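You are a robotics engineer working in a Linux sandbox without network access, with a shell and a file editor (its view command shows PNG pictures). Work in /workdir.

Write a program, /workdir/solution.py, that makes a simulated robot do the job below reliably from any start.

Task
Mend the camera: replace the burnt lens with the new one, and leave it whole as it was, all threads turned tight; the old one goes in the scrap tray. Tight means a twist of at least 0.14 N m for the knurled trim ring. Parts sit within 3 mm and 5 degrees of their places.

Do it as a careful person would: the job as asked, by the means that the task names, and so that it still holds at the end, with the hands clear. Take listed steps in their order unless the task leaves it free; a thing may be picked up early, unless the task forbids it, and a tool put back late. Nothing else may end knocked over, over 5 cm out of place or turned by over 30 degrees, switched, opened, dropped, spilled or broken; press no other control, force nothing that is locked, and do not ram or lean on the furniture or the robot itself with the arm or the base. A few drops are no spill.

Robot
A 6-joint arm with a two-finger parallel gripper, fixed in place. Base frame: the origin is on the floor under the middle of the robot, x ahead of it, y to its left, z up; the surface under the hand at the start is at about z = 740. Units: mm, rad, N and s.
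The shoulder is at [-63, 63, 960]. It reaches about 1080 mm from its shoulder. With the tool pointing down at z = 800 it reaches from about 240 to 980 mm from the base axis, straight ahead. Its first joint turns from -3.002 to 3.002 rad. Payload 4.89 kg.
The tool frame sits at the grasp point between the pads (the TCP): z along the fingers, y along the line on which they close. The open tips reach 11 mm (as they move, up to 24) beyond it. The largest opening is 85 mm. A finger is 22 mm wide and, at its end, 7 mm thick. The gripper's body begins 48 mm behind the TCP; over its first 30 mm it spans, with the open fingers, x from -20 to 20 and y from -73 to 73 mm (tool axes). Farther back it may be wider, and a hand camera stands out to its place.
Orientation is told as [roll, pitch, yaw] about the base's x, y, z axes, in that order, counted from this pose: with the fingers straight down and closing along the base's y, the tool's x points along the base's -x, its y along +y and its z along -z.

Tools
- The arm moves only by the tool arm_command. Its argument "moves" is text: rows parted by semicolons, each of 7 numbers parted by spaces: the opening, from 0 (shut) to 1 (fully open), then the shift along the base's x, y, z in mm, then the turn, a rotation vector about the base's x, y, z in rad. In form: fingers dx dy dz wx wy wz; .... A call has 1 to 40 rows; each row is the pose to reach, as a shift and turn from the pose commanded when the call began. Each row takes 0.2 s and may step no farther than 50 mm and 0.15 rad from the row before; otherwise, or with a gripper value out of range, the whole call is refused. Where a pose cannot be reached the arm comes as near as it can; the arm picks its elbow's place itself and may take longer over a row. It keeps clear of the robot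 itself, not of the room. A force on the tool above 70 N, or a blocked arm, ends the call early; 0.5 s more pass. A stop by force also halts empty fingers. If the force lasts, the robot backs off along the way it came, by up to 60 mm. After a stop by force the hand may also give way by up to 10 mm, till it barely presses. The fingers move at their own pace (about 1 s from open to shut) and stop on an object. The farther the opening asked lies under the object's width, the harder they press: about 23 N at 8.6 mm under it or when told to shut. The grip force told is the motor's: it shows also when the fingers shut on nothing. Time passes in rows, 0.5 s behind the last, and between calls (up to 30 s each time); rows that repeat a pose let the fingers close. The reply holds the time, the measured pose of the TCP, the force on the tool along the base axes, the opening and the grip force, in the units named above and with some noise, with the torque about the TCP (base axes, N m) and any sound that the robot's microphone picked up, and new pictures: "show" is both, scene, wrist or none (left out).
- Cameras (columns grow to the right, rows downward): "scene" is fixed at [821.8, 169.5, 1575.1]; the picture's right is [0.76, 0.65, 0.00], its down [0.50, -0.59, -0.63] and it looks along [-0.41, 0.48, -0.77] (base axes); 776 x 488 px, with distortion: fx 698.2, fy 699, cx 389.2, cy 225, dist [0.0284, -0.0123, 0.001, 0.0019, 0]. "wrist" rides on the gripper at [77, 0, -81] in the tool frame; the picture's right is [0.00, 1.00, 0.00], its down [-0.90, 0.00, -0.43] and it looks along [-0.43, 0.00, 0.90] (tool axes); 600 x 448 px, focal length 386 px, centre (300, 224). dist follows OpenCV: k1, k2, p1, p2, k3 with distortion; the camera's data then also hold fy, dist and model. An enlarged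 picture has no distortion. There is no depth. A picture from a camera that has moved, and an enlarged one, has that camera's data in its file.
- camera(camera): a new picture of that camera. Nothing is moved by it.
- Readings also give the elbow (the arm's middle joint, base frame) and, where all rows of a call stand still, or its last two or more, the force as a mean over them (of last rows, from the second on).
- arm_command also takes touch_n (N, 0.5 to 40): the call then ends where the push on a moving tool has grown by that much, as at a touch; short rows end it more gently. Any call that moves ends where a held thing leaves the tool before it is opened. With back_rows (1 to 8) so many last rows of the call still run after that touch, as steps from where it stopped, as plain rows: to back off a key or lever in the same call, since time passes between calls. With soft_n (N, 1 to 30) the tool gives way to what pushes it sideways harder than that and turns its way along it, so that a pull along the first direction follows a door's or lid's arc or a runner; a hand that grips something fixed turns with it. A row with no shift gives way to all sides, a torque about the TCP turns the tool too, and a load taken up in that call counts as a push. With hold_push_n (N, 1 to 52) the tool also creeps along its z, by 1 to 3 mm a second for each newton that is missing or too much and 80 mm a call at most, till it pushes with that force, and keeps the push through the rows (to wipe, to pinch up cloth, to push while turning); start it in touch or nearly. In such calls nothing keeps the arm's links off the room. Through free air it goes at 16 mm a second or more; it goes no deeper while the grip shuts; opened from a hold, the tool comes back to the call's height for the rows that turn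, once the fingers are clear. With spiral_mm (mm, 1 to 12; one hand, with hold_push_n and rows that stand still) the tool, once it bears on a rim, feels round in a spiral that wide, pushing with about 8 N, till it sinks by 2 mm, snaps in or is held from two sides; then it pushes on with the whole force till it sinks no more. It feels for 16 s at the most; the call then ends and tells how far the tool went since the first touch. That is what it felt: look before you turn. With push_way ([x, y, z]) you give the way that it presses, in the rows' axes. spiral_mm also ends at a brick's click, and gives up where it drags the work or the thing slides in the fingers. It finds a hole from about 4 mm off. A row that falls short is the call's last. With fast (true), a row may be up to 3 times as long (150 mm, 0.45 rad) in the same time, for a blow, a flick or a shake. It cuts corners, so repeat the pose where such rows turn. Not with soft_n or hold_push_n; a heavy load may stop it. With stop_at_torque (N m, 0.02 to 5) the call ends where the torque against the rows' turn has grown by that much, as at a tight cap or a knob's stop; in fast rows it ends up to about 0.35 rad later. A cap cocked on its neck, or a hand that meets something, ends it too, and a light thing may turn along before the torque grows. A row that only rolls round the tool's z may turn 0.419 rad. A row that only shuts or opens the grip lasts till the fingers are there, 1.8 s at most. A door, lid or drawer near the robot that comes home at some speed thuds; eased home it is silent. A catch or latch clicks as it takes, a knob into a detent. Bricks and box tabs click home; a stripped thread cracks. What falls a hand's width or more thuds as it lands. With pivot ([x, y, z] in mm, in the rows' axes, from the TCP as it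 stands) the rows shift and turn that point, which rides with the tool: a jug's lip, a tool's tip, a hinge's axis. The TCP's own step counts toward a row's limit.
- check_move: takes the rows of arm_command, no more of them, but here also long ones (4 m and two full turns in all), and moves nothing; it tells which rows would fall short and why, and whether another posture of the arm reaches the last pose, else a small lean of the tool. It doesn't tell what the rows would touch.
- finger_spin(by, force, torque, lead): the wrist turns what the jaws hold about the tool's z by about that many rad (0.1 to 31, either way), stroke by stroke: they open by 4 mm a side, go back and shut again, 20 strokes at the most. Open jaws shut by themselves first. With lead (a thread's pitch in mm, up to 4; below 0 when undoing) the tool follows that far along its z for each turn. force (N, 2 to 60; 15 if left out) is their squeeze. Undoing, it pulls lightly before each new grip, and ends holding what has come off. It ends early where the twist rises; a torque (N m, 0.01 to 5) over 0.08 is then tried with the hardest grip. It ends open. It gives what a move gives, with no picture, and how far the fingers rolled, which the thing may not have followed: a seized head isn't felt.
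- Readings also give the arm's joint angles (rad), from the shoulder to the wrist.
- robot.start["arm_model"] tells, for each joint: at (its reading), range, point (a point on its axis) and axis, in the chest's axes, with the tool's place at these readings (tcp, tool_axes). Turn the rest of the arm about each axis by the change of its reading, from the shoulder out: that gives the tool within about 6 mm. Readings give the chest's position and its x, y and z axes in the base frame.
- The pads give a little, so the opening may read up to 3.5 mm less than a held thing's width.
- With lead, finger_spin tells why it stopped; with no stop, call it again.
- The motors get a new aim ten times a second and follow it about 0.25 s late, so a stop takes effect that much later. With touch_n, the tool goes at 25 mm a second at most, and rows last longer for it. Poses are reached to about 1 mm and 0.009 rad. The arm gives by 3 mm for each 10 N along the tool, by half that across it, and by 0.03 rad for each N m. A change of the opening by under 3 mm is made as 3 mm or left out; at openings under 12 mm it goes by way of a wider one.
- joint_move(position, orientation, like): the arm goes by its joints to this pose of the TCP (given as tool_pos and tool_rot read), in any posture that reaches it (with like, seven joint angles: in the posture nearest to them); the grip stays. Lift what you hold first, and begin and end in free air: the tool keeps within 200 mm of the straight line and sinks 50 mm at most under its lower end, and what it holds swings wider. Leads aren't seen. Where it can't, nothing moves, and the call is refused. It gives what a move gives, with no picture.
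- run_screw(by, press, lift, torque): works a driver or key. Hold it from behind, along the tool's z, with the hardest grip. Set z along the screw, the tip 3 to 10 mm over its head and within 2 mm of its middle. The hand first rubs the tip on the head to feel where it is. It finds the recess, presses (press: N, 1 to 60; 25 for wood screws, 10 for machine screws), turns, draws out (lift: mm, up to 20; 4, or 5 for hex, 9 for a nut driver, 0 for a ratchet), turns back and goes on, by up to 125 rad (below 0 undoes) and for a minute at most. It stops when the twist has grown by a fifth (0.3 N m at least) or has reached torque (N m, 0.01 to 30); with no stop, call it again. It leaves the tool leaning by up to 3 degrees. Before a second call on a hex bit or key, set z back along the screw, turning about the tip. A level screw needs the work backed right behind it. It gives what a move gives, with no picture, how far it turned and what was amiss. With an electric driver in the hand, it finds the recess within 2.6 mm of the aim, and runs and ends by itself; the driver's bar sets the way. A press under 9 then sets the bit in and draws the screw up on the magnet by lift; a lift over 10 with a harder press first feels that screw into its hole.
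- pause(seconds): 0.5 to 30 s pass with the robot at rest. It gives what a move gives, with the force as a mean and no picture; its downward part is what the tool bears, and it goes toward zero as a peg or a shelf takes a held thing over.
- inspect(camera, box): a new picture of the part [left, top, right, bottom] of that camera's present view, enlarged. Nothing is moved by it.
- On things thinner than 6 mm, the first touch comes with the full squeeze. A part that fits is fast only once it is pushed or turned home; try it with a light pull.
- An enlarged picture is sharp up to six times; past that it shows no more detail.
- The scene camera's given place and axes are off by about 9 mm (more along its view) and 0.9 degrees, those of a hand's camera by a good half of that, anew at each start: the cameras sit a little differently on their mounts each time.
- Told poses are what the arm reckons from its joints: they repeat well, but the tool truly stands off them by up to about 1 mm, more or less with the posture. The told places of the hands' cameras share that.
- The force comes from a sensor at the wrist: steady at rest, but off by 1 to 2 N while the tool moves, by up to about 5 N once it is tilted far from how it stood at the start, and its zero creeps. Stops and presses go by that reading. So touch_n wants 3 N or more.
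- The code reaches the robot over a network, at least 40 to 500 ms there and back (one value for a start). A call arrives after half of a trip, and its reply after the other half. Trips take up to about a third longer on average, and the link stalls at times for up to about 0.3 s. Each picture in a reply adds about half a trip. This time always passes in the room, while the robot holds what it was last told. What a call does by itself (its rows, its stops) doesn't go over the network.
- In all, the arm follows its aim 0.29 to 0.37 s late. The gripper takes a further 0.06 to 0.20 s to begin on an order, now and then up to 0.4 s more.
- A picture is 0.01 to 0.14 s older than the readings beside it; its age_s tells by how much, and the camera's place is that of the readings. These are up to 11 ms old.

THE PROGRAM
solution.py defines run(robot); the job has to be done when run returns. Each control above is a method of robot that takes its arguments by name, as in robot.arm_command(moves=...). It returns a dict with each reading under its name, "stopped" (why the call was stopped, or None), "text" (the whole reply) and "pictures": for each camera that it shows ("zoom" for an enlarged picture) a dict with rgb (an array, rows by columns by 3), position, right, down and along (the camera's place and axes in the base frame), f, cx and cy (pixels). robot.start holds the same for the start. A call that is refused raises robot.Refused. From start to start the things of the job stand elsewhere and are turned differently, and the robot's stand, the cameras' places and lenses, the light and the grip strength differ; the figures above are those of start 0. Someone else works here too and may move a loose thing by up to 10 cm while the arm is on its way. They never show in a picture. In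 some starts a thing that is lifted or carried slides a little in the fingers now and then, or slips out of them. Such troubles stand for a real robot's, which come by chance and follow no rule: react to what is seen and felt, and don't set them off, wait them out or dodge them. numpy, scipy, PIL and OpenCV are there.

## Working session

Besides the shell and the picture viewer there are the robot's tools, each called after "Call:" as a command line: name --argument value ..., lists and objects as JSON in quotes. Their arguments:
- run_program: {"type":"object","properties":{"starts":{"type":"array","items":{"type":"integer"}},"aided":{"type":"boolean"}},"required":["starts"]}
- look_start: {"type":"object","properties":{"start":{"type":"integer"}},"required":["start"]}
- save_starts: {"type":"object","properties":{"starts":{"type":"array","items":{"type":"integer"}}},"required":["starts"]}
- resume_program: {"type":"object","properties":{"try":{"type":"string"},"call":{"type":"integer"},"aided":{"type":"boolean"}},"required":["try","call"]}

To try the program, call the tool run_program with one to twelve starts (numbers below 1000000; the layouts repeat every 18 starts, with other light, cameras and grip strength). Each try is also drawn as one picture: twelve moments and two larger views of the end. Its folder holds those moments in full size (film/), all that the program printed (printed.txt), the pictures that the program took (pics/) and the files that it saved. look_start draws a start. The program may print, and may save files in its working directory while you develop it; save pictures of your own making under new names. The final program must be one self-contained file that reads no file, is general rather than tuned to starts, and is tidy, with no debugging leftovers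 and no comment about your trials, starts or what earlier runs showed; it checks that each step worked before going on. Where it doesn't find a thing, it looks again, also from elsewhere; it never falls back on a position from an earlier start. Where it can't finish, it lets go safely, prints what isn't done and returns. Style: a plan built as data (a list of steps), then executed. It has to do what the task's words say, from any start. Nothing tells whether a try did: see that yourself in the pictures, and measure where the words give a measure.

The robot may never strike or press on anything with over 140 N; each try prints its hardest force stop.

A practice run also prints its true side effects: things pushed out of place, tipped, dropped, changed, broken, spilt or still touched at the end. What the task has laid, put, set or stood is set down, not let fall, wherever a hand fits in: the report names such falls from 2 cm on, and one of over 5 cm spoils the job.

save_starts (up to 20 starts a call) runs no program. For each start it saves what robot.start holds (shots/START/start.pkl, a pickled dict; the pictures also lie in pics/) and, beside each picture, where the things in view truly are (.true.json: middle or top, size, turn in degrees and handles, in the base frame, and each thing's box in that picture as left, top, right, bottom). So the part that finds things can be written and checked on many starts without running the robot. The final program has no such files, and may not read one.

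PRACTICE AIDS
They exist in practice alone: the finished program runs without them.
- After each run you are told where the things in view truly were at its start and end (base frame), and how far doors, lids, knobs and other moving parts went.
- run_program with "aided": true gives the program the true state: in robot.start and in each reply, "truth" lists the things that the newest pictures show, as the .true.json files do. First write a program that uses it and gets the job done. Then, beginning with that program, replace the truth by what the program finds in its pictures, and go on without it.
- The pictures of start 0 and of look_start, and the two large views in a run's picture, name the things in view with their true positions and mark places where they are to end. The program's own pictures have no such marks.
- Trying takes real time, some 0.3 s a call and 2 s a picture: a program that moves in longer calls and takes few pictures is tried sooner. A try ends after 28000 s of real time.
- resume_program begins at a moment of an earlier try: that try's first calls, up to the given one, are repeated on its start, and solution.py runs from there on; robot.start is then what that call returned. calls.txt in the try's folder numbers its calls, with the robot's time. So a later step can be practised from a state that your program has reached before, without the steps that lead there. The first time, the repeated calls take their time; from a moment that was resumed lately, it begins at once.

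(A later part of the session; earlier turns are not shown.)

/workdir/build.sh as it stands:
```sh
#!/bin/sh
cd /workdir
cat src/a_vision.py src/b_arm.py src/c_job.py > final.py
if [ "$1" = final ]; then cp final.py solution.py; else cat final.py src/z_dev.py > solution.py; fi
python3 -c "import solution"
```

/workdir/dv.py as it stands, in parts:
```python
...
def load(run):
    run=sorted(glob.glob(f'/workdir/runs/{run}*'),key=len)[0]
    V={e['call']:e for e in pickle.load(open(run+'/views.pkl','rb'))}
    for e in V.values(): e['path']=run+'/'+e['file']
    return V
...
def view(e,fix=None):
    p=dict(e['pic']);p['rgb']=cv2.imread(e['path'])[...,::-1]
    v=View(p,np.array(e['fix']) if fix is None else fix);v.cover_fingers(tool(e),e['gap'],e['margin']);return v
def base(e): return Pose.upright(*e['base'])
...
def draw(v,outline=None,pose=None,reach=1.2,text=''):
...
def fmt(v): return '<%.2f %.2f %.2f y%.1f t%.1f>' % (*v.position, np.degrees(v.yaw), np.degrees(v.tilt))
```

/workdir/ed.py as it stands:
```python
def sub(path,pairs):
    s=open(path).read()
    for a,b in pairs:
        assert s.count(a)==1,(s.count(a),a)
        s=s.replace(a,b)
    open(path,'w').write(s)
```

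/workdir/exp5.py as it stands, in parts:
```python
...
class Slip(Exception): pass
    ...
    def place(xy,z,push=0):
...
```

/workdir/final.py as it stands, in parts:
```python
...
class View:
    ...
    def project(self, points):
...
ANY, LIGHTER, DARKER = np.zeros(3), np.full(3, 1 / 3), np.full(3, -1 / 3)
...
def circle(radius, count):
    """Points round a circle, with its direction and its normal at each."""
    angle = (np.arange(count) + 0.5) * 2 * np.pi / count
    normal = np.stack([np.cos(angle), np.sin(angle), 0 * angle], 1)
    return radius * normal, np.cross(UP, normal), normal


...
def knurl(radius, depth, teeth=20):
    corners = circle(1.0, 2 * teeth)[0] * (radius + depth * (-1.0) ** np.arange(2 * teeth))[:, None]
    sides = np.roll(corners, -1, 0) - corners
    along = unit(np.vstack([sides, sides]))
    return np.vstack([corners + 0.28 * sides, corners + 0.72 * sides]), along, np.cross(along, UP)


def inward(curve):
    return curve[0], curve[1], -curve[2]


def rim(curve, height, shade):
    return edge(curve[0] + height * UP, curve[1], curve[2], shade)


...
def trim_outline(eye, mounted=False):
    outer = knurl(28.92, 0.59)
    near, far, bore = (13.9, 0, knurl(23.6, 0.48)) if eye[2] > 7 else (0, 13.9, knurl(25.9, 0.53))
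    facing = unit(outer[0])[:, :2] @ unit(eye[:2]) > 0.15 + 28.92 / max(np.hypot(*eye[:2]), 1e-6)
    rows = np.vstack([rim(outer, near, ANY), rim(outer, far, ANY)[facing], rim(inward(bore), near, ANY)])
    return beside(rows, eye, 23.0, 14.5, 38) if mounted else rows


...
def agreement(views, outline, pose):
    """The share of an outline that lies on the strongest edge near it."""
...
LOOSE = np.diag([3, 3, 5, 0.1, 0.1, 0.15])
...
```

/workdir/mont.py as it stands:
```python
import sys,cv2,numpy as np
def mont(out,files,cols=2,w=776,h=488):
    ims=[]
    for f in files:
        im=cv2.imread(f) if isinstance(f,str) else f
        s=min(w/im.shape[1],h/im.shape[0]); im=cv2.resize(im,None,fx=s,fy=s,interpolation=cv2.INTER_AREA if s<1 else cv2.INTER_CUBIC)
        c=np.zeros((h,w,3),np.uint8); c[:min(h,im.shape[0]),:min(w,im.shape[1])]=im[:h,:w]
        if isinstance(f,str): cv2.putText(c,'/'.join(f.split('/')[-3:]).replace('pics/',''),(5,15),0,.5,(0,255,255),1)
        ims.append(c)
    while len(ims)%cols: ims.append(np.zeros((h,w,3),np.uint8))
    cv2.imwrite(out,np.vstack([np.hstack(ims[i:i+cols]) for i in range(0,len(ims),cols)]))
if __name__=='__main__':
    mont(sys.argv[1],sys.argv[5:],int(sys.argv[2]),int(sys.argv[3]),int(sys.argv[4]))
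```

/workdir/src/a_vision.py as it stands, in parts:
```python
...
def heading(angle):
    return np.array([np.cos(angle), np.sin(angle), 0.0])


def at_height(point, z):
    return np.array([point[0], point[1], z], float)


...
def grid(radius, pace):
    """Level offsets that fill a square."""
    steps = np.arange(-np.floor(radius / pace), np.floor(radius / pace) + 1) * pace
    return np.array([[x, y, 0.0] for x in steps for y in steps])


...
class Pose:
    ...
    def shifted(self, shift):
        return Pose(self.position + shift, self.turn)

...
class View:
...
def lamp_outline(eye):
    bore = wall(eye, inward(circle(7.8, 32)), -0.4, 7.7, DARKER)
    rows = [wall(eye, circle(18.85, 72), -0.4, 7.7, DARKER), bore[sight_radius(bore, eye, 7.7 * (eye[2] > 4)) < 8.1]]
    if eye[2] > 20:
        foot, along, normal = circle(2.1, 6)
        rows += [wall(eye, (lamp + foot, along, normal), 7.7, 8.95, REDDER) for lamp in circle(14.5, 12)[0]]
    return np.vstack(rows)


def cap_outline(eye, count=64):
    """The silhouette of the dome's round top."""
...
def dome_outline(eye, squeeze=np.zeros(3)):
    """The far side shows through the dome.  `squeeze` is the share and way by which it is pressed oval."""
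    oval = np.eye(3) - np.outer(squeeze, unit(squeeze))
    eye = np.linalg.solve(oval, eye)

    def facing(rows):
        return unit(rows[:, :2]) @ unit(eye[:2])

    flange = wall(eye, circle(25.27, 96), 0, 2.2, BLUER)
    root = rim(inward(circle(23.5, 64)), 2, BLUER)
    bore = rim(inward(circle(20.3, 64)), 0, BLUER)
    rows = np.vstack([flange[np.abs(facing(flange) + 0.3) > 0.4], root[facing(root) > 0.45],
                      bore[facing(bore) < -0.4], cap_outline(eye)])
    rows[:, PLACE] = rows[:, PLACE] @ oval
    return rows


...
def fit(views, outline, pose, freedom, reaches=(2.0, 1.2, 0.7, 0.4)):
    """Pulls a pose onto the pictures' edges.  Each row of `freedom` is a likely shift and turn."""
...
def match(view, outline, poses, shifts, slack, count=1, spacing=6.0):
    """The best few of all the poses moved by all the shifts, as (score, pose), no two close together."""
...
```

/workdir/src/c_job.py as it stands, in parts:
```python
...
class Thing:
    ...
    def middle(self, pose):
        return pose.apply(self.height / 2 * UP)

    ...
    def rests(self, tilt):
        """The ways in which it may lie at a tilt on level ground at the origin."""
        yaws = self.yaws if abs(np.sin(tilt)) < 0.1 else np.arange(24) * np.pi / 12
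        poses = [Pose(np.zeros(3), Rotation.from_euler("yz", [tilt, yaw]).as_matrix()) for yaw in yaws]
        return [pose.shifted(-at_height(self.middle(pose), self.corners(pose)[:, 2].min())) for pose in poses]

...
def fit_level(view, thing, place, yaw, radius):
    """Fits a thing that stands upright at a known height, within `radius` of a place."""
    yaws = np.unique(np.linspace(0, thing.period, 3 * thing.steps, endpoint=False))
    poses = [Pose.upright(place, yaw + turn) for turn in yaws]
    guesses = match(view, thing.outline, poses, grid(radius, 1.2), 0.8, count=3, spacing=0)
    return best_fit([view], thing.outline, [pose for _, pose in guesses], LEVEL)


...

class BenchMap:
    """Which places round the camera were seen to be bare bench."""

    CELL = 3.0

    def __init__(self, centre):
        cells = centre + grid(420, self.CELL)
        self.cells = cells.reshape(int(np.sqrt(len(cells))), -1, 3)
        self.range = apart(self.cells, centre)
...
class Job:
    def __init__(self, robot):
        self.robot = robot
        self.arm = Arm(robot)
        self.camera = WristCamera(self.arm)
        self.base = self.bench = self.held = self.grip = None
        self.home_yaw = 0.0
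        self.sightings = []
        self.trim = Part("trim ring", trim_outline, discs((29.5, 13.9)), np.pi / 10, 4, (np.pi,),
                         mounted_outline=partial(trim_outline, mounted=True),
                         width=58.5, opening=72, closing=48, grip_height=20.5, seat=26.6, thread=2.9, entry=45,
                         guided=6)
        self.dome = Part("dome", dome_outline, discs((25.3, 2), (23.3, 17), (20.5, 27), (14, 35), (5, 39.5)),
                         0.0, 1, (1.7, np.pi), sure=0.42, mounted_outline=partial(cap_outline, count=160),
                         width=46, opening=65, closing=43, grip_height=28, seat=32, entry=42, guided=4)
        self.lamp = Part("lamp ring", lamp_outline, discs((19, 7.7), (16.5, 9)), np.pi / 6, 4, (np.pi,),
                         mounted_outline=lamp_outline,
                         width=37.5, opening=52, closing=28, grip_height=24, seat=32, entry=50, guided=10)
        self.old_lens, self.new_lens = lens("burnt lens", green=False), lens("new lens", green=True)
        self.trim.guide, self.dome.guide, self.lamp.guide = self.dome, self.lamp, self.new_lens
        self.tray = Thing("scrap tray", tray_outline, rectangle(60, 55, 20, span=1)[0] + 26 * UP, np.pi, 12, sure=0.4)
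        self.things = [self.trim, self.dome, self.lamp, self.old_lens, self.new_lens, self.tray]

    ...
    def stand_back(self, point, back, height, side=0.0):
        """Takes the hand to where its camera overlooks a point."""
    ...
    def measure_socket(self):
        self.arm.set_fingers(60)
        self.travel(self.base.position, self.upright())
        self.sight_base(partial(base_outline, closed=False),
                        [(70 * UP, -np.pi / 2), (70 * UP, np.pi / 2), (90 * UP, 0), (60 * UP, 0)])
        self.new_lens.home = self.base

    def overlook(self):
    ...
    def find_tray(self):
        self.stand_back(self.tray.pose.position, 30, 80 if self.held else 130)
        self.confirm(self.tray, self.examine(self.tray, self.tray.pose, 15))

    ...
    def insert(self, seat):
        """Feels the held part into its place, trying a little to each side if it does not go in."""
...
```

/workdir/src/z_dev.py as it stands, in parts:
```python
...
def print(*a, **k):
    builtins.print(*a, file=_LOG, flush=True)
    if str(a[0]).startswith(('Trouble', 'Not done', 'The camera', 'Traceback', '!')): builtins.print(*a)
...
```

View /workdir/m.png

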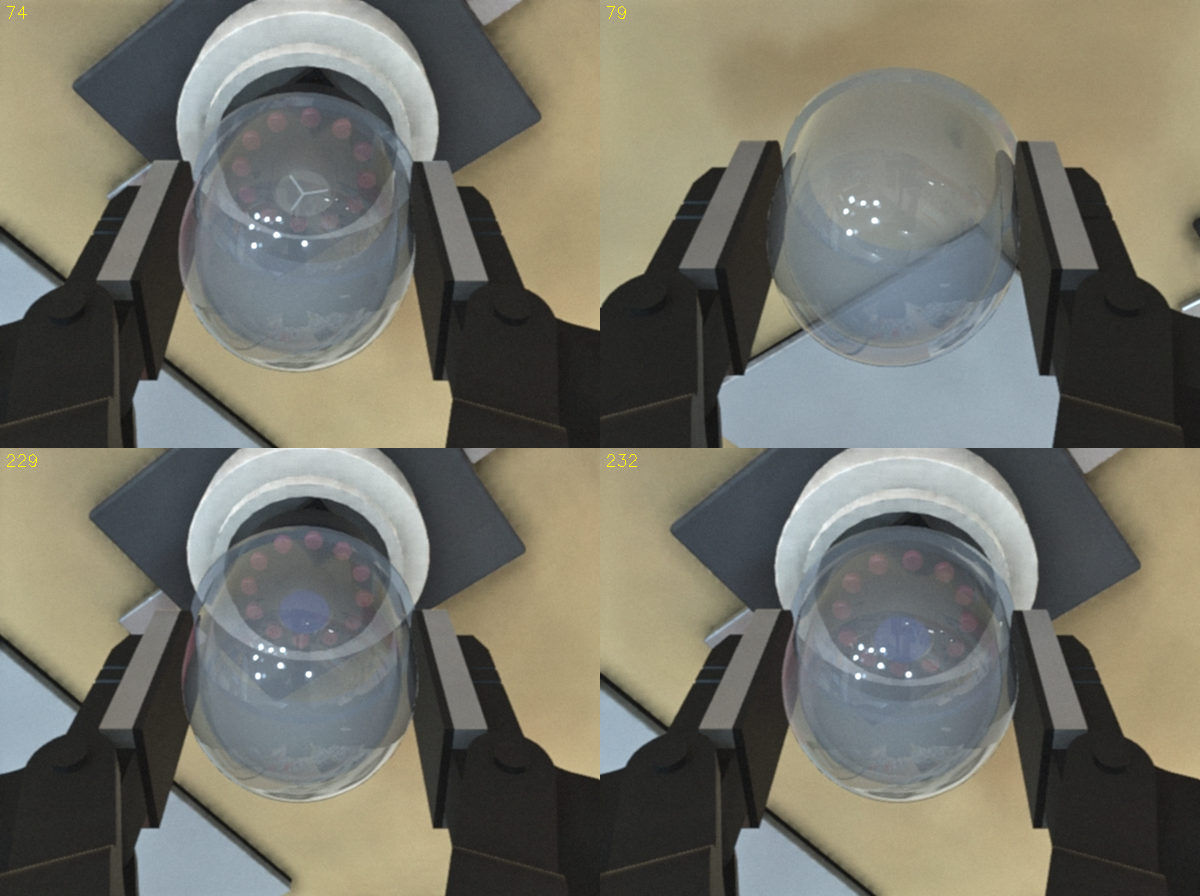

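```bash
cd /workdir && for s in 44 46 48; do echo "## $s"; grep -n "tilt 1[0-9][0-9]\|tilt [6-9][0-9]" runs/034_start$s/log.txt | cut -c1-170 | head -24; done; python3 - <<'P'
import pickle,glob
s=pickle.load(open(glob.glob('/workdir/shots/*/start.pkl')[0],'rb'))
for j in s['arm_model']['joints'] if 'joints' in s['arm_model'] else s['arm_model']: print(j)
print(s['text'])
P
```

```text
## 44
85:   check_mounted@269 dome None q [0.21, 0.14]  TRUE [455.0, 637.0] foot 728.0 yaw -141.0 tilt 159
86:   examine@270 dome None q [0.27]  TRUE [455.0, 637.0] foot 728.0 yaw -141.0 tilt 159
87:   examine@274 dome None q [0.16, 0.27]  TRUE [455.0, 637.0] foot 728.0 yaw -141.0 tilt 159
88:   examine@275 dome None q [0.11, 0.16]  TRUE [455.0, 637.0] foot 728.0 yaw -141.0 tilt 159
89:   examine@276 dome None q [0.12, 0.14]  TRUE [455.0, 637.0] foot 728.0 yaw -141.0 tilt 159
90:   examine@280 dome None q [0.13, 0.25]  TRUE [455.0, 637.0] foot 728.0 yaw -141.0 tilt 159
91:   examine@281 dome None q [0.11, 0.21]  TRUE [455.0, 637.0] foot 728.0 yaw -141.0 tilt 159
92:   examine@285 dome None q [0.15, 0.2]  TRUE [455.0, 637.0] foot 728.0 yaw -141.0 tilt 159
93:   examine@286 dome None q [0.18, 0.2]  TRUE [455.0, 637.0] foot 728.0 yaw -141.0 tilt 159
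94:   examine@290 dome None q [0.19]  TRUE [455.0, 637.0] foot 728.0 yaw -141.0 tilt 159
95:   examine@291 dome None q [0.24]  TRUE [455.0, 637.0] foot 728.0 yaw -141.0 tilt 159
96:   examine@292 dome None q [0.33]  TRUE [455.0, 637.0] foot 728.0 yaw -141.0 tilt 159
97:   examine@294 dome <614.8 543.3 783.8 y0 t176.6> q [0.44]  TRUE [455.0, 637.0] foot 728.0 yaw -141.0 tilt 159
98:! searched dome 265 -> 294 <614.8 543.3 783.8 y0 t176.6>  TRUE [455.0, 637.0] foot 728.0 yaw -141.0 tilt 159
## 46
20:   examine@66 trim ring None q [0.32, 0.44]  TRUE [589.0, 570.0] foot 739.0 yaw 115.0 tilt 174
21:   examine@67 trim ring None q [0.34, 0.35]  TRUE [589.0, 570.0] foot 739.0 yaw 115.0 tilt 174
22:   examine@68 trim ring None q [0.23, 0.35]  TRUE [589.0, 570.0] foot 739.0 yaw 115.0 tilt 174
23:   examine@72 trim ring <588.4 569.5 744.2 y12 t6.6> q [0.25, 0.64]  TRUE [589.0, 570.0] foot 739.0 yaw 115.0 tilt 174
24:! searched trim ring 61 -> 72 <588.4 569.5 744.2 y12 t6.6>  TRUE [589.0, 570.0] foot 739.0 yaw 115.0 tilt 174
26:   examine@76 trim ring <589.3 569.5 743.7 y12 t6.4> q [0.29, 0.6]  TRUE [589.0, 570.0] foot 739.0 yaw 115.0 tilt 174
27:   grip@82 trim ring [-0.21 -0.22 20.90] pitch -0.4 roll 0.0 q [0.59, 0.57] gap 58.3 <589.7 569.8 754.6 y12 t6.3>  TRUE [589.0, 570.0] foot 750.0 yaw 115.0 tilt 174
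29:   grip@87 trim ring [-0.68 -0.10 20.90] pitch -0.4 roll 0.0 q [0.53, 0.55] gap 58.3 <644.3 530.6 819.9 y-63 t0.4>  TRUE [644.0, 531.0] foot 820.0 yaw 40.0 tilt 179
32:   examine@93 trim ring <643.6 530.3 740.5 y-64 t0.0> q [0.6, 0.6]  TRUE [643.0, 531.0] foot 740.0 yaw 40.0 tilt 180
103:   examine@303 trim ring <643.4 530.4 740.2 y-63 t0.0> q [0.61, 0.61]  TRUE [643.0, 531.0] foot 740.0 yaw 40.0 tilt 180
104:   grip@308 trim ring [-0.08 -0.36 20.23] pitch -0.5 roll 0.2 q [0.56, 0.58] gap 58.3 <644.0 530.2 755.3 y-64 t0.0>  TRUE [644.0, 531.0] foot 755.0 yaw 40.0 tilt 180
105:   grip@311 trim ring [0.29 -0.35 20.23] pitch -0.5 roll 0.2 q [0.54, 0.54] gap 58.3 <611.1 659.8 824.7 y-68 t0.2>  TRUE [611.0, 660.0] foot 824.0 yaw 36.0 tilt 180
107:   grip@314 trim ring [0.10 -0.49 20.23] pitch -0.5 roll 0.2 q [0.55, 0.56] gap 58.3 <611.6 660.5 787.8 y-68 t0.2>  TRUE [611.0, 661.0] foot 788.0 yaw 36.0 tilt 180
111:   grip@325 trim ring [0.20 -0.18 20.23] pitch -0.5 roll 0.2 q [0.58, 0.58] gap 58.3 <609.9 660.4 788.0 y-68 t0.2>  TRUE [610.0, 661.0] foot 788.0 yaw 36.0 tilt 180
115:   grip@339 trim ring [0.27 -0.20 20.23] pitch -0.5 roll 0.2 q [0.55, 0.52] gap 58.3 <610.7 659.6 788.0 y-68 t0.2>  TRUE [610.0, 660.0] foot 788.0 yaw 36.0 tilt 180
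119:   grip@348 trim ring [0.17 -0.50 20.23] pitch -0.5 roll 0.2 q [0.55, 0.57] gap 58.3 <610.0 659.0 788.2 y-68 t0.2>  TRUE [610.0, 660.0] foot 788.0 yaw 36.0 tilt 180
123:   grip@366 trim ring [-0.07 -0.31 20.23] pitch -0.5 roll 0.2 q [0.57, 0.53] gap 58.3 <611.1 659.9 787.8 y-68 t0.2>  TRUE [611.0, 660.0] foot 788.0 yaw 36.0 tilt 180
127:   grip@376 trim ring [-0.22 -0.37 20.23] pitch -0.5 roll 0.2 q [0.57, 0.57] gap 58.3 <610.1 660.3 787.9 y-68 t0.2>  TRUE [610.0, 661.0] foot 788.0 yaw 36.0 tilt 180
131:   grip@387 trim ring [-0.15 -0.34 20.23] pitch -0.5 roll 0.2 q [0.56, 0.54] gap 58.3 <610.8 659.2 787.8 y-68 t0.2>  TRUE [610.0, 659.0] foot 788.0 yaw 35.0 tilt 180
136:   check_mounted@394 trim ring <609.7 658.5 774.2 y-68 t0.2> q [0.61, 0.21]  TRUE [609.0, 659.0] foot 774.0 yaw 35.0 tilt 180
140:   check_mounted@399 trim ring <609.9 658.8 774.4 y-68 t0.2> q [0.6, 0.23]  TRUE [609.0, 659.0] foot 774.0 yaw 35.0 tilt 180
141:   grip@406 trim ring [0.65 -0.37 20.92] pitch -0.5 roll 0.5 q [0.51, 0.54] gap 58.0 <610.1 658.9 788.7 y-68 t0.2>  TRUE [610.0, 659.0] foot 788.0 yaw 35.0 tilt 180
142:   grip@409 trim ring [0.70 -0.37 20.92] pitch -0.5 roll 0.5 q [0.57, 0.58] gap 58.0 <610.5 660.0 823.8 y-68 t0.2>  TRUE [610.0, 661.0] foot 823.0 yaw 35.0 tilt 180
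145:   grip@412 trim ring [0.70 -0.37 21.30] pitch -1.5 roll 0.3 q [0.4, 0.6] gap 58.0 <610.7 660.0 791.9 y-68 t1.1>  TRUE [611.0, 661.0] foot 791.0 yaw 35.0 tilt 179
## 48
27:   examine@86 dome None q [0.15, 0.26]  TRUE [542.0, 553.0] foot 728.0 yaw -79.0 tilt 159
28:   examine@87 dome None q [0.29, 0.36]  TRUE [542.0, 553.0] foot 728.0 yaw -79.0 tilt 159
29:   examine@88 dome None q [0.2, 0.25]  TRUE [542.0, 553.0] foot 728.0 yaw -79.0 tilt 159
30:   examine@92 dome None q [0.15, 0.23]  TRUE [542.0, 553.0] foot 728.0 yaw -79.0 tilt 159
31:   examine@93 dome None q [0.13, 0.22]  TRUE [542.0, 553.0] foot 728.0 yaw -79.0 tilt 159
32:   examine@94 dome None q [0.16, 0.24]  TRUE [542.0, 553.0] foot 728.0 yaw -79.0 tilt 159
33:   examine@98 dome None q [0.13, 0.28]  TRUE [542.0, 553.0] foot 728.0 yaw -79.0 tilt 159
34:   examine@99 dome None q [0.1, 0.19]  TRUE [542.0, 553.0] foot 728.0 yaw -79.0 tilt 159
35:   examine@100 dome None q [0.21, 0.27]  TRUE [542.0, 553.0] foot 728.0 yaw -79.0 tilt 159
36:   examine@104 dome None q [0.28]  TRUE [542.0, 553.0] foot 728.0 yaw -79.0 tilt 159
37:   examine@105 dome None q [0.24]  TRUE [542.0, 553.0] foot 728.0 yaw -79.0 tilt 159
38:   examine@106 dome None q [0.16]  TRUE [542.0, 553.0] foot 728.0 yaw -79.0 tilt 159
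39:   examine@108 dome <596.2 533.7 785.1 y0 t177.8> q [0.46]  TRUE [542.0, 553.0] foot 728.0 yaw -79.0 tilt 159
40:! searched dome 81 -> 108 <596.2 533.7 785.1 y0 t177.8>  TRUE [542.0, 553.0] foot 728.0 yaw -79.0 tilt 159
at
range
point
axis
slides
tcp
tool_axes
time_s: 0.0
tool_pos: [550.9, 102.9, 995.4]
tool_rot: [0.0, 0.0, 0.0]
force: [0.1, -0.1, -0.1]
torque: [0.01, 0.01, 0.0]
opening: 85.2
grip_force: 0.1
joint angles: [-0.065, 0.047, 0.0, 1.909, 1.955, 1.571, -0.065]
elbow: [80.0, 6.1, 1385.1]
chest position: [-0.1, -0.0, 960.1]
chest axes: [[1.0, -0.0002, 0.0], [0.0002, 1.0, 0.0], [0.0, 0.0, 1.0]]
```

```bash
cd /workdir && python3 - <<'P'
import pickle,glob
s=pickle.load(open(glob.glob('/workdir/shots/*/start.pkl')[0],'rb'))
import numpy as np
for k,v in s['arm_model'].items(): print(k,np.round(v,2).tolist() if k!='slides' else v)
P
cat > /tmp/a.py <<'P'
import sys; sys.path.insert(0,'/workdir')
from dv import *
ims=[]
for r,cs in (('034_start48',(85,86,87,91,92,97)),('034_start44',(273,274,284)),('034_start53',(133,135,141))):
    V=load(r)
    for c in cs:
        e=V[c]; v=view(e); im=draw(v,text=r+' %d'%c)
        n='burnt lens' if '53' in r else 'clear dome'
        p=v.project(np.array(e['truth'][n]['centre'],float)); cv2.circle(im,tuple(int(q) for q in p),3,(0,0,255),-1)
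        ims.append(cv2.resize(im,(480,358)))
print(e['truth'][n])
cv2.imwrite('/workdir/m.png',np.vstack([np.hstack(ims[i:i+3]) for i in (0,3,6,9)]))
P
python3 /tmp/a.py
```

```text
at [-0.06, 0.05, 0.0, 1.91, 1.95, 1.57, -0.06]
range [[-2.97, 2.97], [-1.66, 1.95], [0.0, 0.0], [0.03, 2.86], [-1.15, 4.76], [-2.97, 2.97], [-3.05, 3.05]]
point [[60.0, 0.0, 0.0], [68.8, 137.7, 0.0], [68.8, 137.7, 0.0], [80.3, 5.7, 424.5], [442.9, -17.4, 277.5], [451.0, 109.3, 277.5], [550.8, 103.0, 177.5]]
axis [[0.0, 0.0, 1.0], [0.06, 1.0, 0.0], [0.0, 0.0, 0.0], [0.06, 1.0, 0.0], [-0.06, -1.0, 0.0], [-1.0, 0.06, 0.0], [-0.0, 0.0, -1.0]]
slides [False, False, False, False, False, False, False]
tcp [550.7, 103.0, 35.4]
tool_axes [[-1.0, -0.0, 0.0], [-0.0, 1.0, 0.0], [-0.0, 0.0, -1.0]]
{'name': 'burnt lens', 'centre': [441.0, 662.0, 754.0], 'size': [24.0, 24.0, 24.0], 'yaw': 71.0, 'tilt': 106, 'foot_top_z': [739.0, 769.0]}
```

View /workdir/m.png

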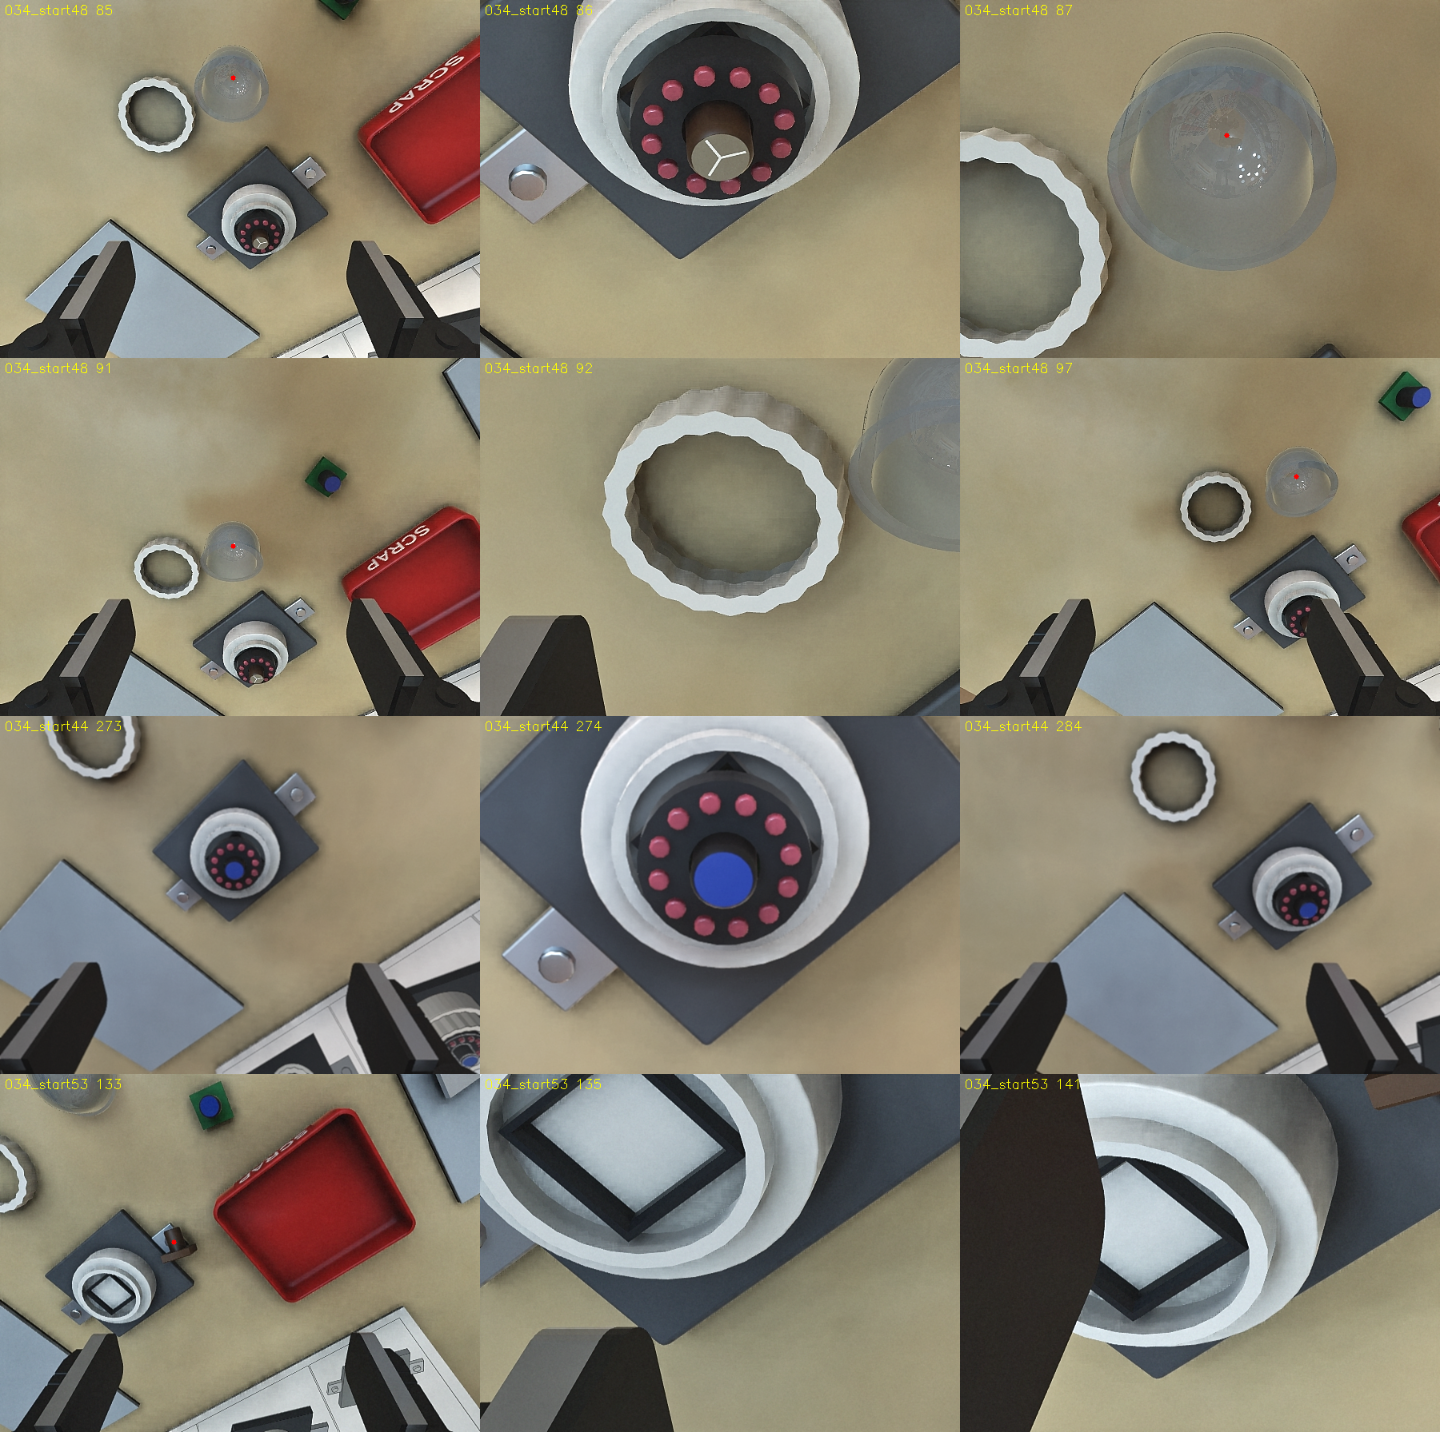

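```bash
cd /workdir && cp -r src src_035 && python3 - <<'P'
from ed import sub
sub('src/a_vision.py',[
("""    rows = np.vstack([flange[np.abs(facing(flange) + 0.3) > 0.4], root[facing(root) > 0.45],
                      bore[facing(bore) < -0.4], cap_outline(eye)])
""","""    if eye[2] > 0:
        rows = np.vstack([flange[np.abs(facing(flange) + 0.3) > 0.4], root[facing(root) > 0.45],
                          bore[facing(bore) < -0.4], cap_outline(eye)])
    else:
        rows = np.vstack([flange, bore, cap_outline(eye)])
"""),
("for lamp in circle(14.5, 12)[0]]","for lamp in lamps]"),
("""        foot, along, normal = circle(2.1, 6)
""","""        foot, along, normal = circle(2.1, 6)
        lamps = [14.5 * heading(angle) for angle in np.arange(12) * np.pi / 6]
"""),
])
sub('src/c_job.py',[
("""class BenchMap:""",'''def fit_fallen(view, thing, place, radius):
    """Fits a thing that lies on its side or its head, within `radius` of a place."""
    poses = [rest.shifted(place) for tilt in thing.falls for rest in thing.rests(tilt)]
    found = []
    for _, guess in match(view, thing.outline, poses, grid(radius, 1.6), 1.0, count=8, spacing=0):
        arm = guess.position - thing.middle(guess)
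        turns = [[*np.cross(turn, arm), *turn] for turn in 0.1 * np.eye(3)]
        found.append(fit([view], thing.outline, guess, np.vstack([np.diag([3, 3, 1, 0, 0, 0])[:3], turns])))
    return max(found, key=lambda item: item[1])


class BenchMap:'''),
("0.0, 1, (1.7, np.pi), sure=0.42","0.0, 1, (1.7, 2.05, 2.4, 2.78, np.pi), sure=0.42"),
("np.pi / 10, 4, (np.pi,)","np.pi / 10, 4, (np.pi / 2, np.pi)"),
("np.pi / 6, 4, (np.pi,)","np.pi / 6, 4, (np.pi / 2, np.pi)"),
("        self.new_lens.home = self.base\n","        self.new_lens.home = self.lamp.home = self.base\n"),
("self.stand_back(self.tray.pose.position, 30, 80 if self.held else 130)","self.stand_back(self.tray.pose.position, -20, 80)"),
])
P
./build.sh
cat >> dv.py <<'P'
class _R:
    Refused=Exception
    start=dict(opening=85,tool_pos=[0,0,0],tool_rot=[0,0,0],grip_force=0,**{'joint angles':[0]*7})
    def camera(s,**k): return dict(pictures=dict(wrist=dict(rgb=np.zeros((448,600,3)),right=[1,0,0],down=[0,1,0],along=[0,0,1],position=[0,0,0],f=386,cx=300,cy=224)))
J=Job(_R())
TH={'knurled trim ring':J.trim,'clear dome':J.dome,'lamp ring':J.lamp,'burnt lens':J.old_lens,'new lens':J.new_lens}
P
cat > /tmp/a.py <<'P'
import sys,time; sys.path.insert(0,'/workdir')
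from dv import *
ims=[]
for r,cs,n in (('034_start48',(85,87,91),'clear dome'),('034_start46',(72,76,93),'knurled trim ring'),('034_start53',(133,139,145),'burnt lens')):
    V=load(r); th=TH[n]
    for c in cs:
        e=V[c]; v=view(e); place=at_height(e['truth'][n]['centre'],base(e).position[2])+[3,-3,0]
        t=time.time(); p,q=fit_fallen(v,th,place,10); t=time.time()-t
        l=fit_level(v,th,place,0,10)
        print(r,c,fmt(p),th.middle(p).round(1),round(q,2),'level',round(l[1],2),e['truth'][n]['centre'],e['truth'][n]['tilt'],round(t,2))
        ims.append(cv2.resize(draw(v,th.outline,p,text=r+' %d %.2f'%(c,q)),(540,403)))
cv2.imwrite('/workdir/m.png',np.vstack([np.hstack(ims[i:i+3]) for i in (0,3,6)]))
P
python3 /tmp/a.py
```

```text
034_start48 85 <546.96 557.17 778.67 y-179.4 t158.6> [541.8 552.1 760.3] 0.77 level 0.37 [542.0, 553.0, 759.0] 159 0.32
034_start48 87 <546.90 557.18 778.27 y-150.0 t159.1> [541.9 552.2 759.8] 0.83 level 0.26 [542.0, 553.0, 759.0] 159 0.39
034_start48 91 <546.99 557.00 777.29 y-110.3 t159.3> [541.9 552.2 758.8] 0.6 level 0.34 [542.0, 553.0, 760.0] 159 0.34
034_start46 72 <590.11 569.61 756.31 y-86.1 t173.6> [589.5 570.  749.4] 0.69 level 0.26 [589.0, 570.0, 750.0] 174 0.18
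034_start46 76 <589.95 570.04 754.53 y-101.4 t177.5> [589.8 570.3 747.6] 0.4 level 0.31 [589.0, 570.0, 750.0] 174 0.19
034_start46 93 <643.60 530.32 754.40 y30.2 t179.7> [643.6 530.3 747.4] 0.68 level 0.6 [643.0, 531.0, 747.0] 180 0.18
034_start53 133 <445.17 674.18 754.37 y-112.8 t104.8> [441.1 663.3 751.3] 0.77 level 0.49 [441.0, 662.0, 754.0] 106 0.15
034_start53 139 <444.45 673.51 755.91 y-110.8 t106.0> [440.6 662.6 752.6] 0.77 level 0.35 [441.0, 662.0, 754.0] 106 0.16
034_start53 145 <444.36 674.23 756.24 y-109.9 t104.9> [440.4 663.3 753.1] 0.8 level 0.41 [441.0, 662.0, 754.0] 106 0.16
```

View /workdir/m.png

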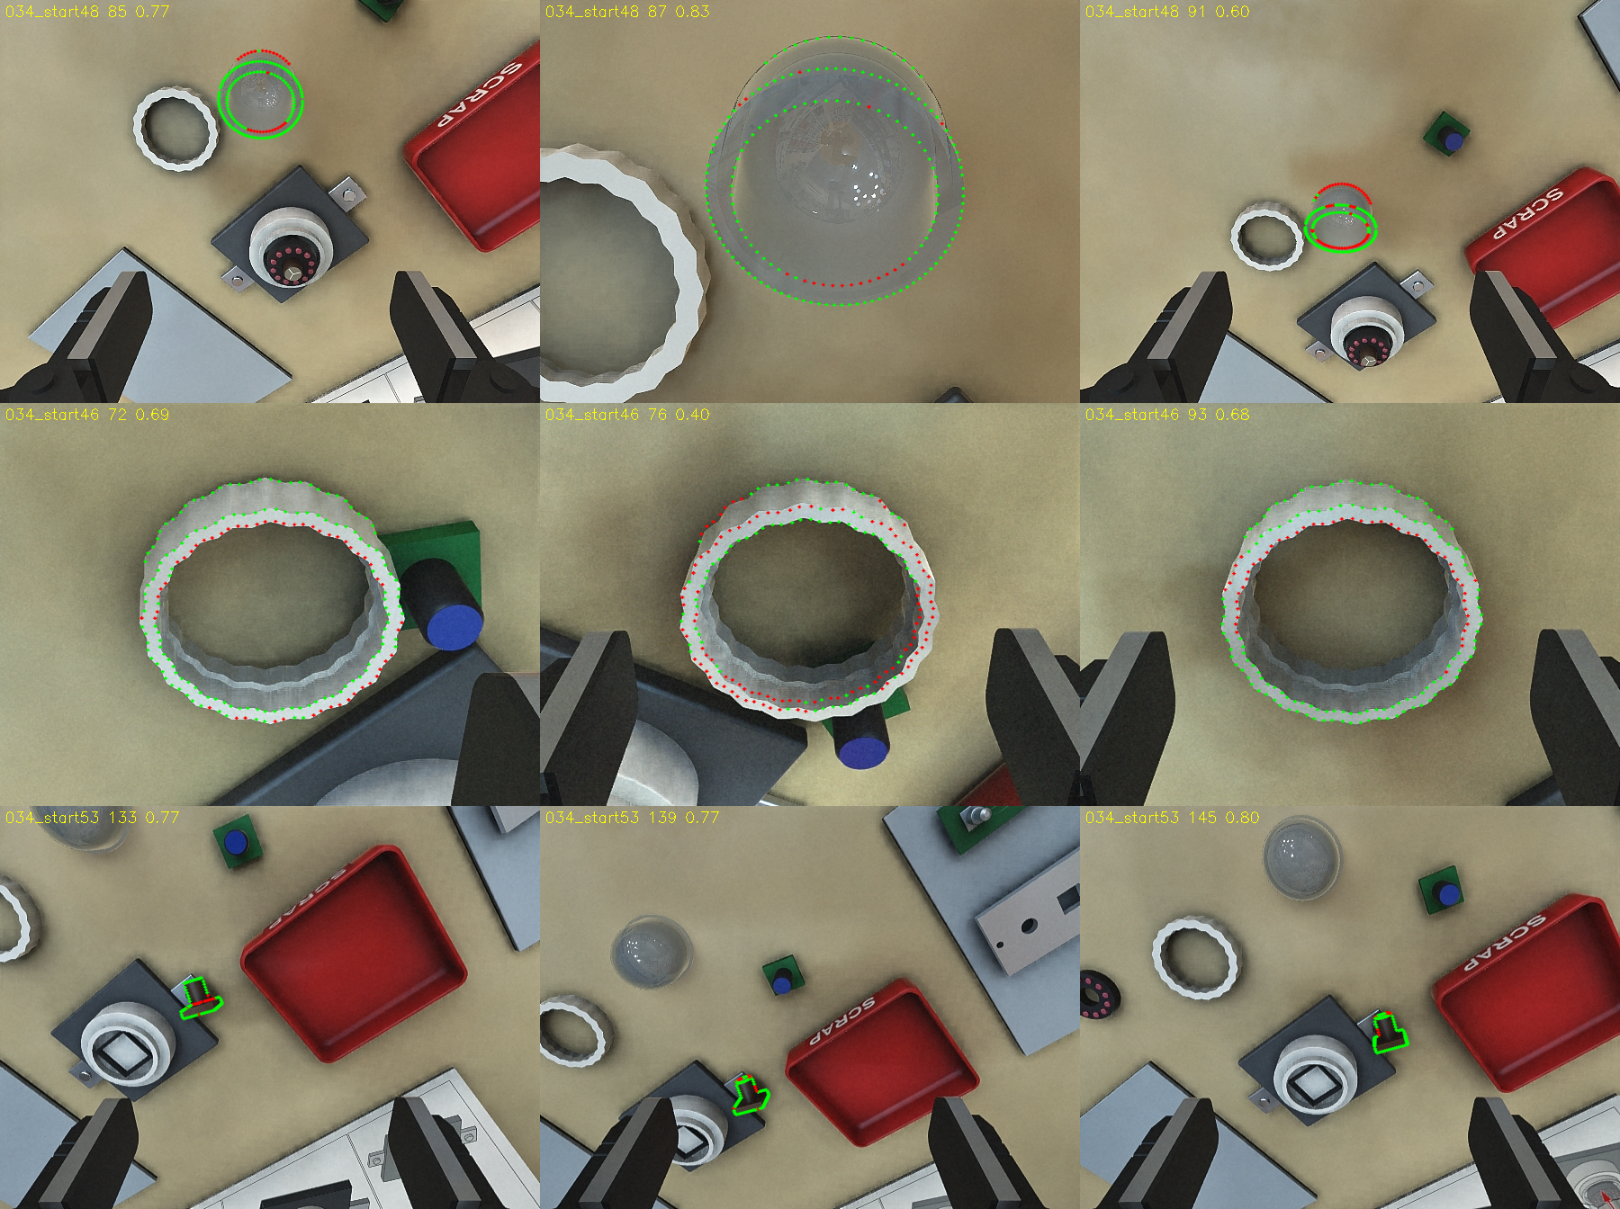

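```bash
cd /workdir && cat > /tmp/a.py <<'P'
import sys,time; sys.path.insert(0,'/workdir')
from dv import *
V=load('034_start46'); th=J.trim; n='knurled trim ring'
for c in (93,303,72):
    e=V[c]; v=view(e); place=at_height(e['truth'][n]['centre'],base(e).position[2])
    p,q=fit_fallen(v,th,place,10)
    def outer(eye):
        r=trim_outline(eye); return r[np.hypot(r[:,0],r[:,1])>27.5]
    p,q=fit([v],outer,p,LOOSE*[1,1,.1,1,1,1]); print(fmt(p),q)
    for R in (24.8,25.0,25.2,25.4,25.6,25.8,26.0):
        print(R,[round(agreement([v],lambda eye:rim(inward(knurl(R,d)),0,ANY),p),2) for d in (-.5,0,.3,.5,.7)])
im=draw(v); cv2.imwrite('/workdir/m.png',cv2.resize(draw(view(V[93]))[60:380,130:470],None,fx=3,fy=3,interpolation=cv2.INTER_CUBIC))
P
python3 /tmp/a.py
```

```text
<643.56 530.25 754.56 y-91.5 t179.7> 0.8596925210079243
24.8 [0.46, 0.03, 0.01, 0.0, 0.0]
25.0 [0.49, 0.46, 0.02, 0.01, 0.01]
25.2 [0.42, 0.43, 0.48, 0.73, 0.52]
25.4 [0.13, 0.64, 0.88, 0.88, 0.89]
25.6 [0.12, 0.63, 0.89, 0.89, 0.89]
25.8 [0.44, 0.46, 0.58, 0.64, 0.59]
26.0 [0.45, 0.38, 0.13, 0.04, 0.13]
<643.44 530.41 754.05 y-120.4 t179.9> 0.8706896551724138
24.8 [0.46, 0.02, 0.0, 0.0, 0.0]
25.0 [0.48, 0.43, 0.03, 0.0, 0.02]
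25.2 [0.43, 0.44, 0.49, 0.7, 0.48]
25.4 [0.08, 0.66, 0.88, 0.89, 0.89]
25.6 [0.1, 0.64, 0.89, 0.89, 0.89]
25.8 [0.44, 0.44, 0.57, 0.61, 0.61]
26.0 [0.44, 0.38, 0.13, 0.01, 0.11]
<589.93 569.11 757.28 y-73.5 t173.4> 0.9090909090909091
24.8 [0.38, 0.0, 0.0, 0.0, 0.0]
25.0 [0.46, 0.31, 0.04, 0.0, 0.04]
25.2 [0.4, 0.44, 0.51, 0.53, 0.51]
25.4 [0.1, 0.64, 0.89, 0.89, 0.89]
25.6 [0.14, 0.68, 0.89, 0.89, 0.89]
25.8 [0.44, 0.44, 0.61, 0.67, 0.64]
26.0 [0.44, 0.36, 0.16, 0.0, 0.11]
```

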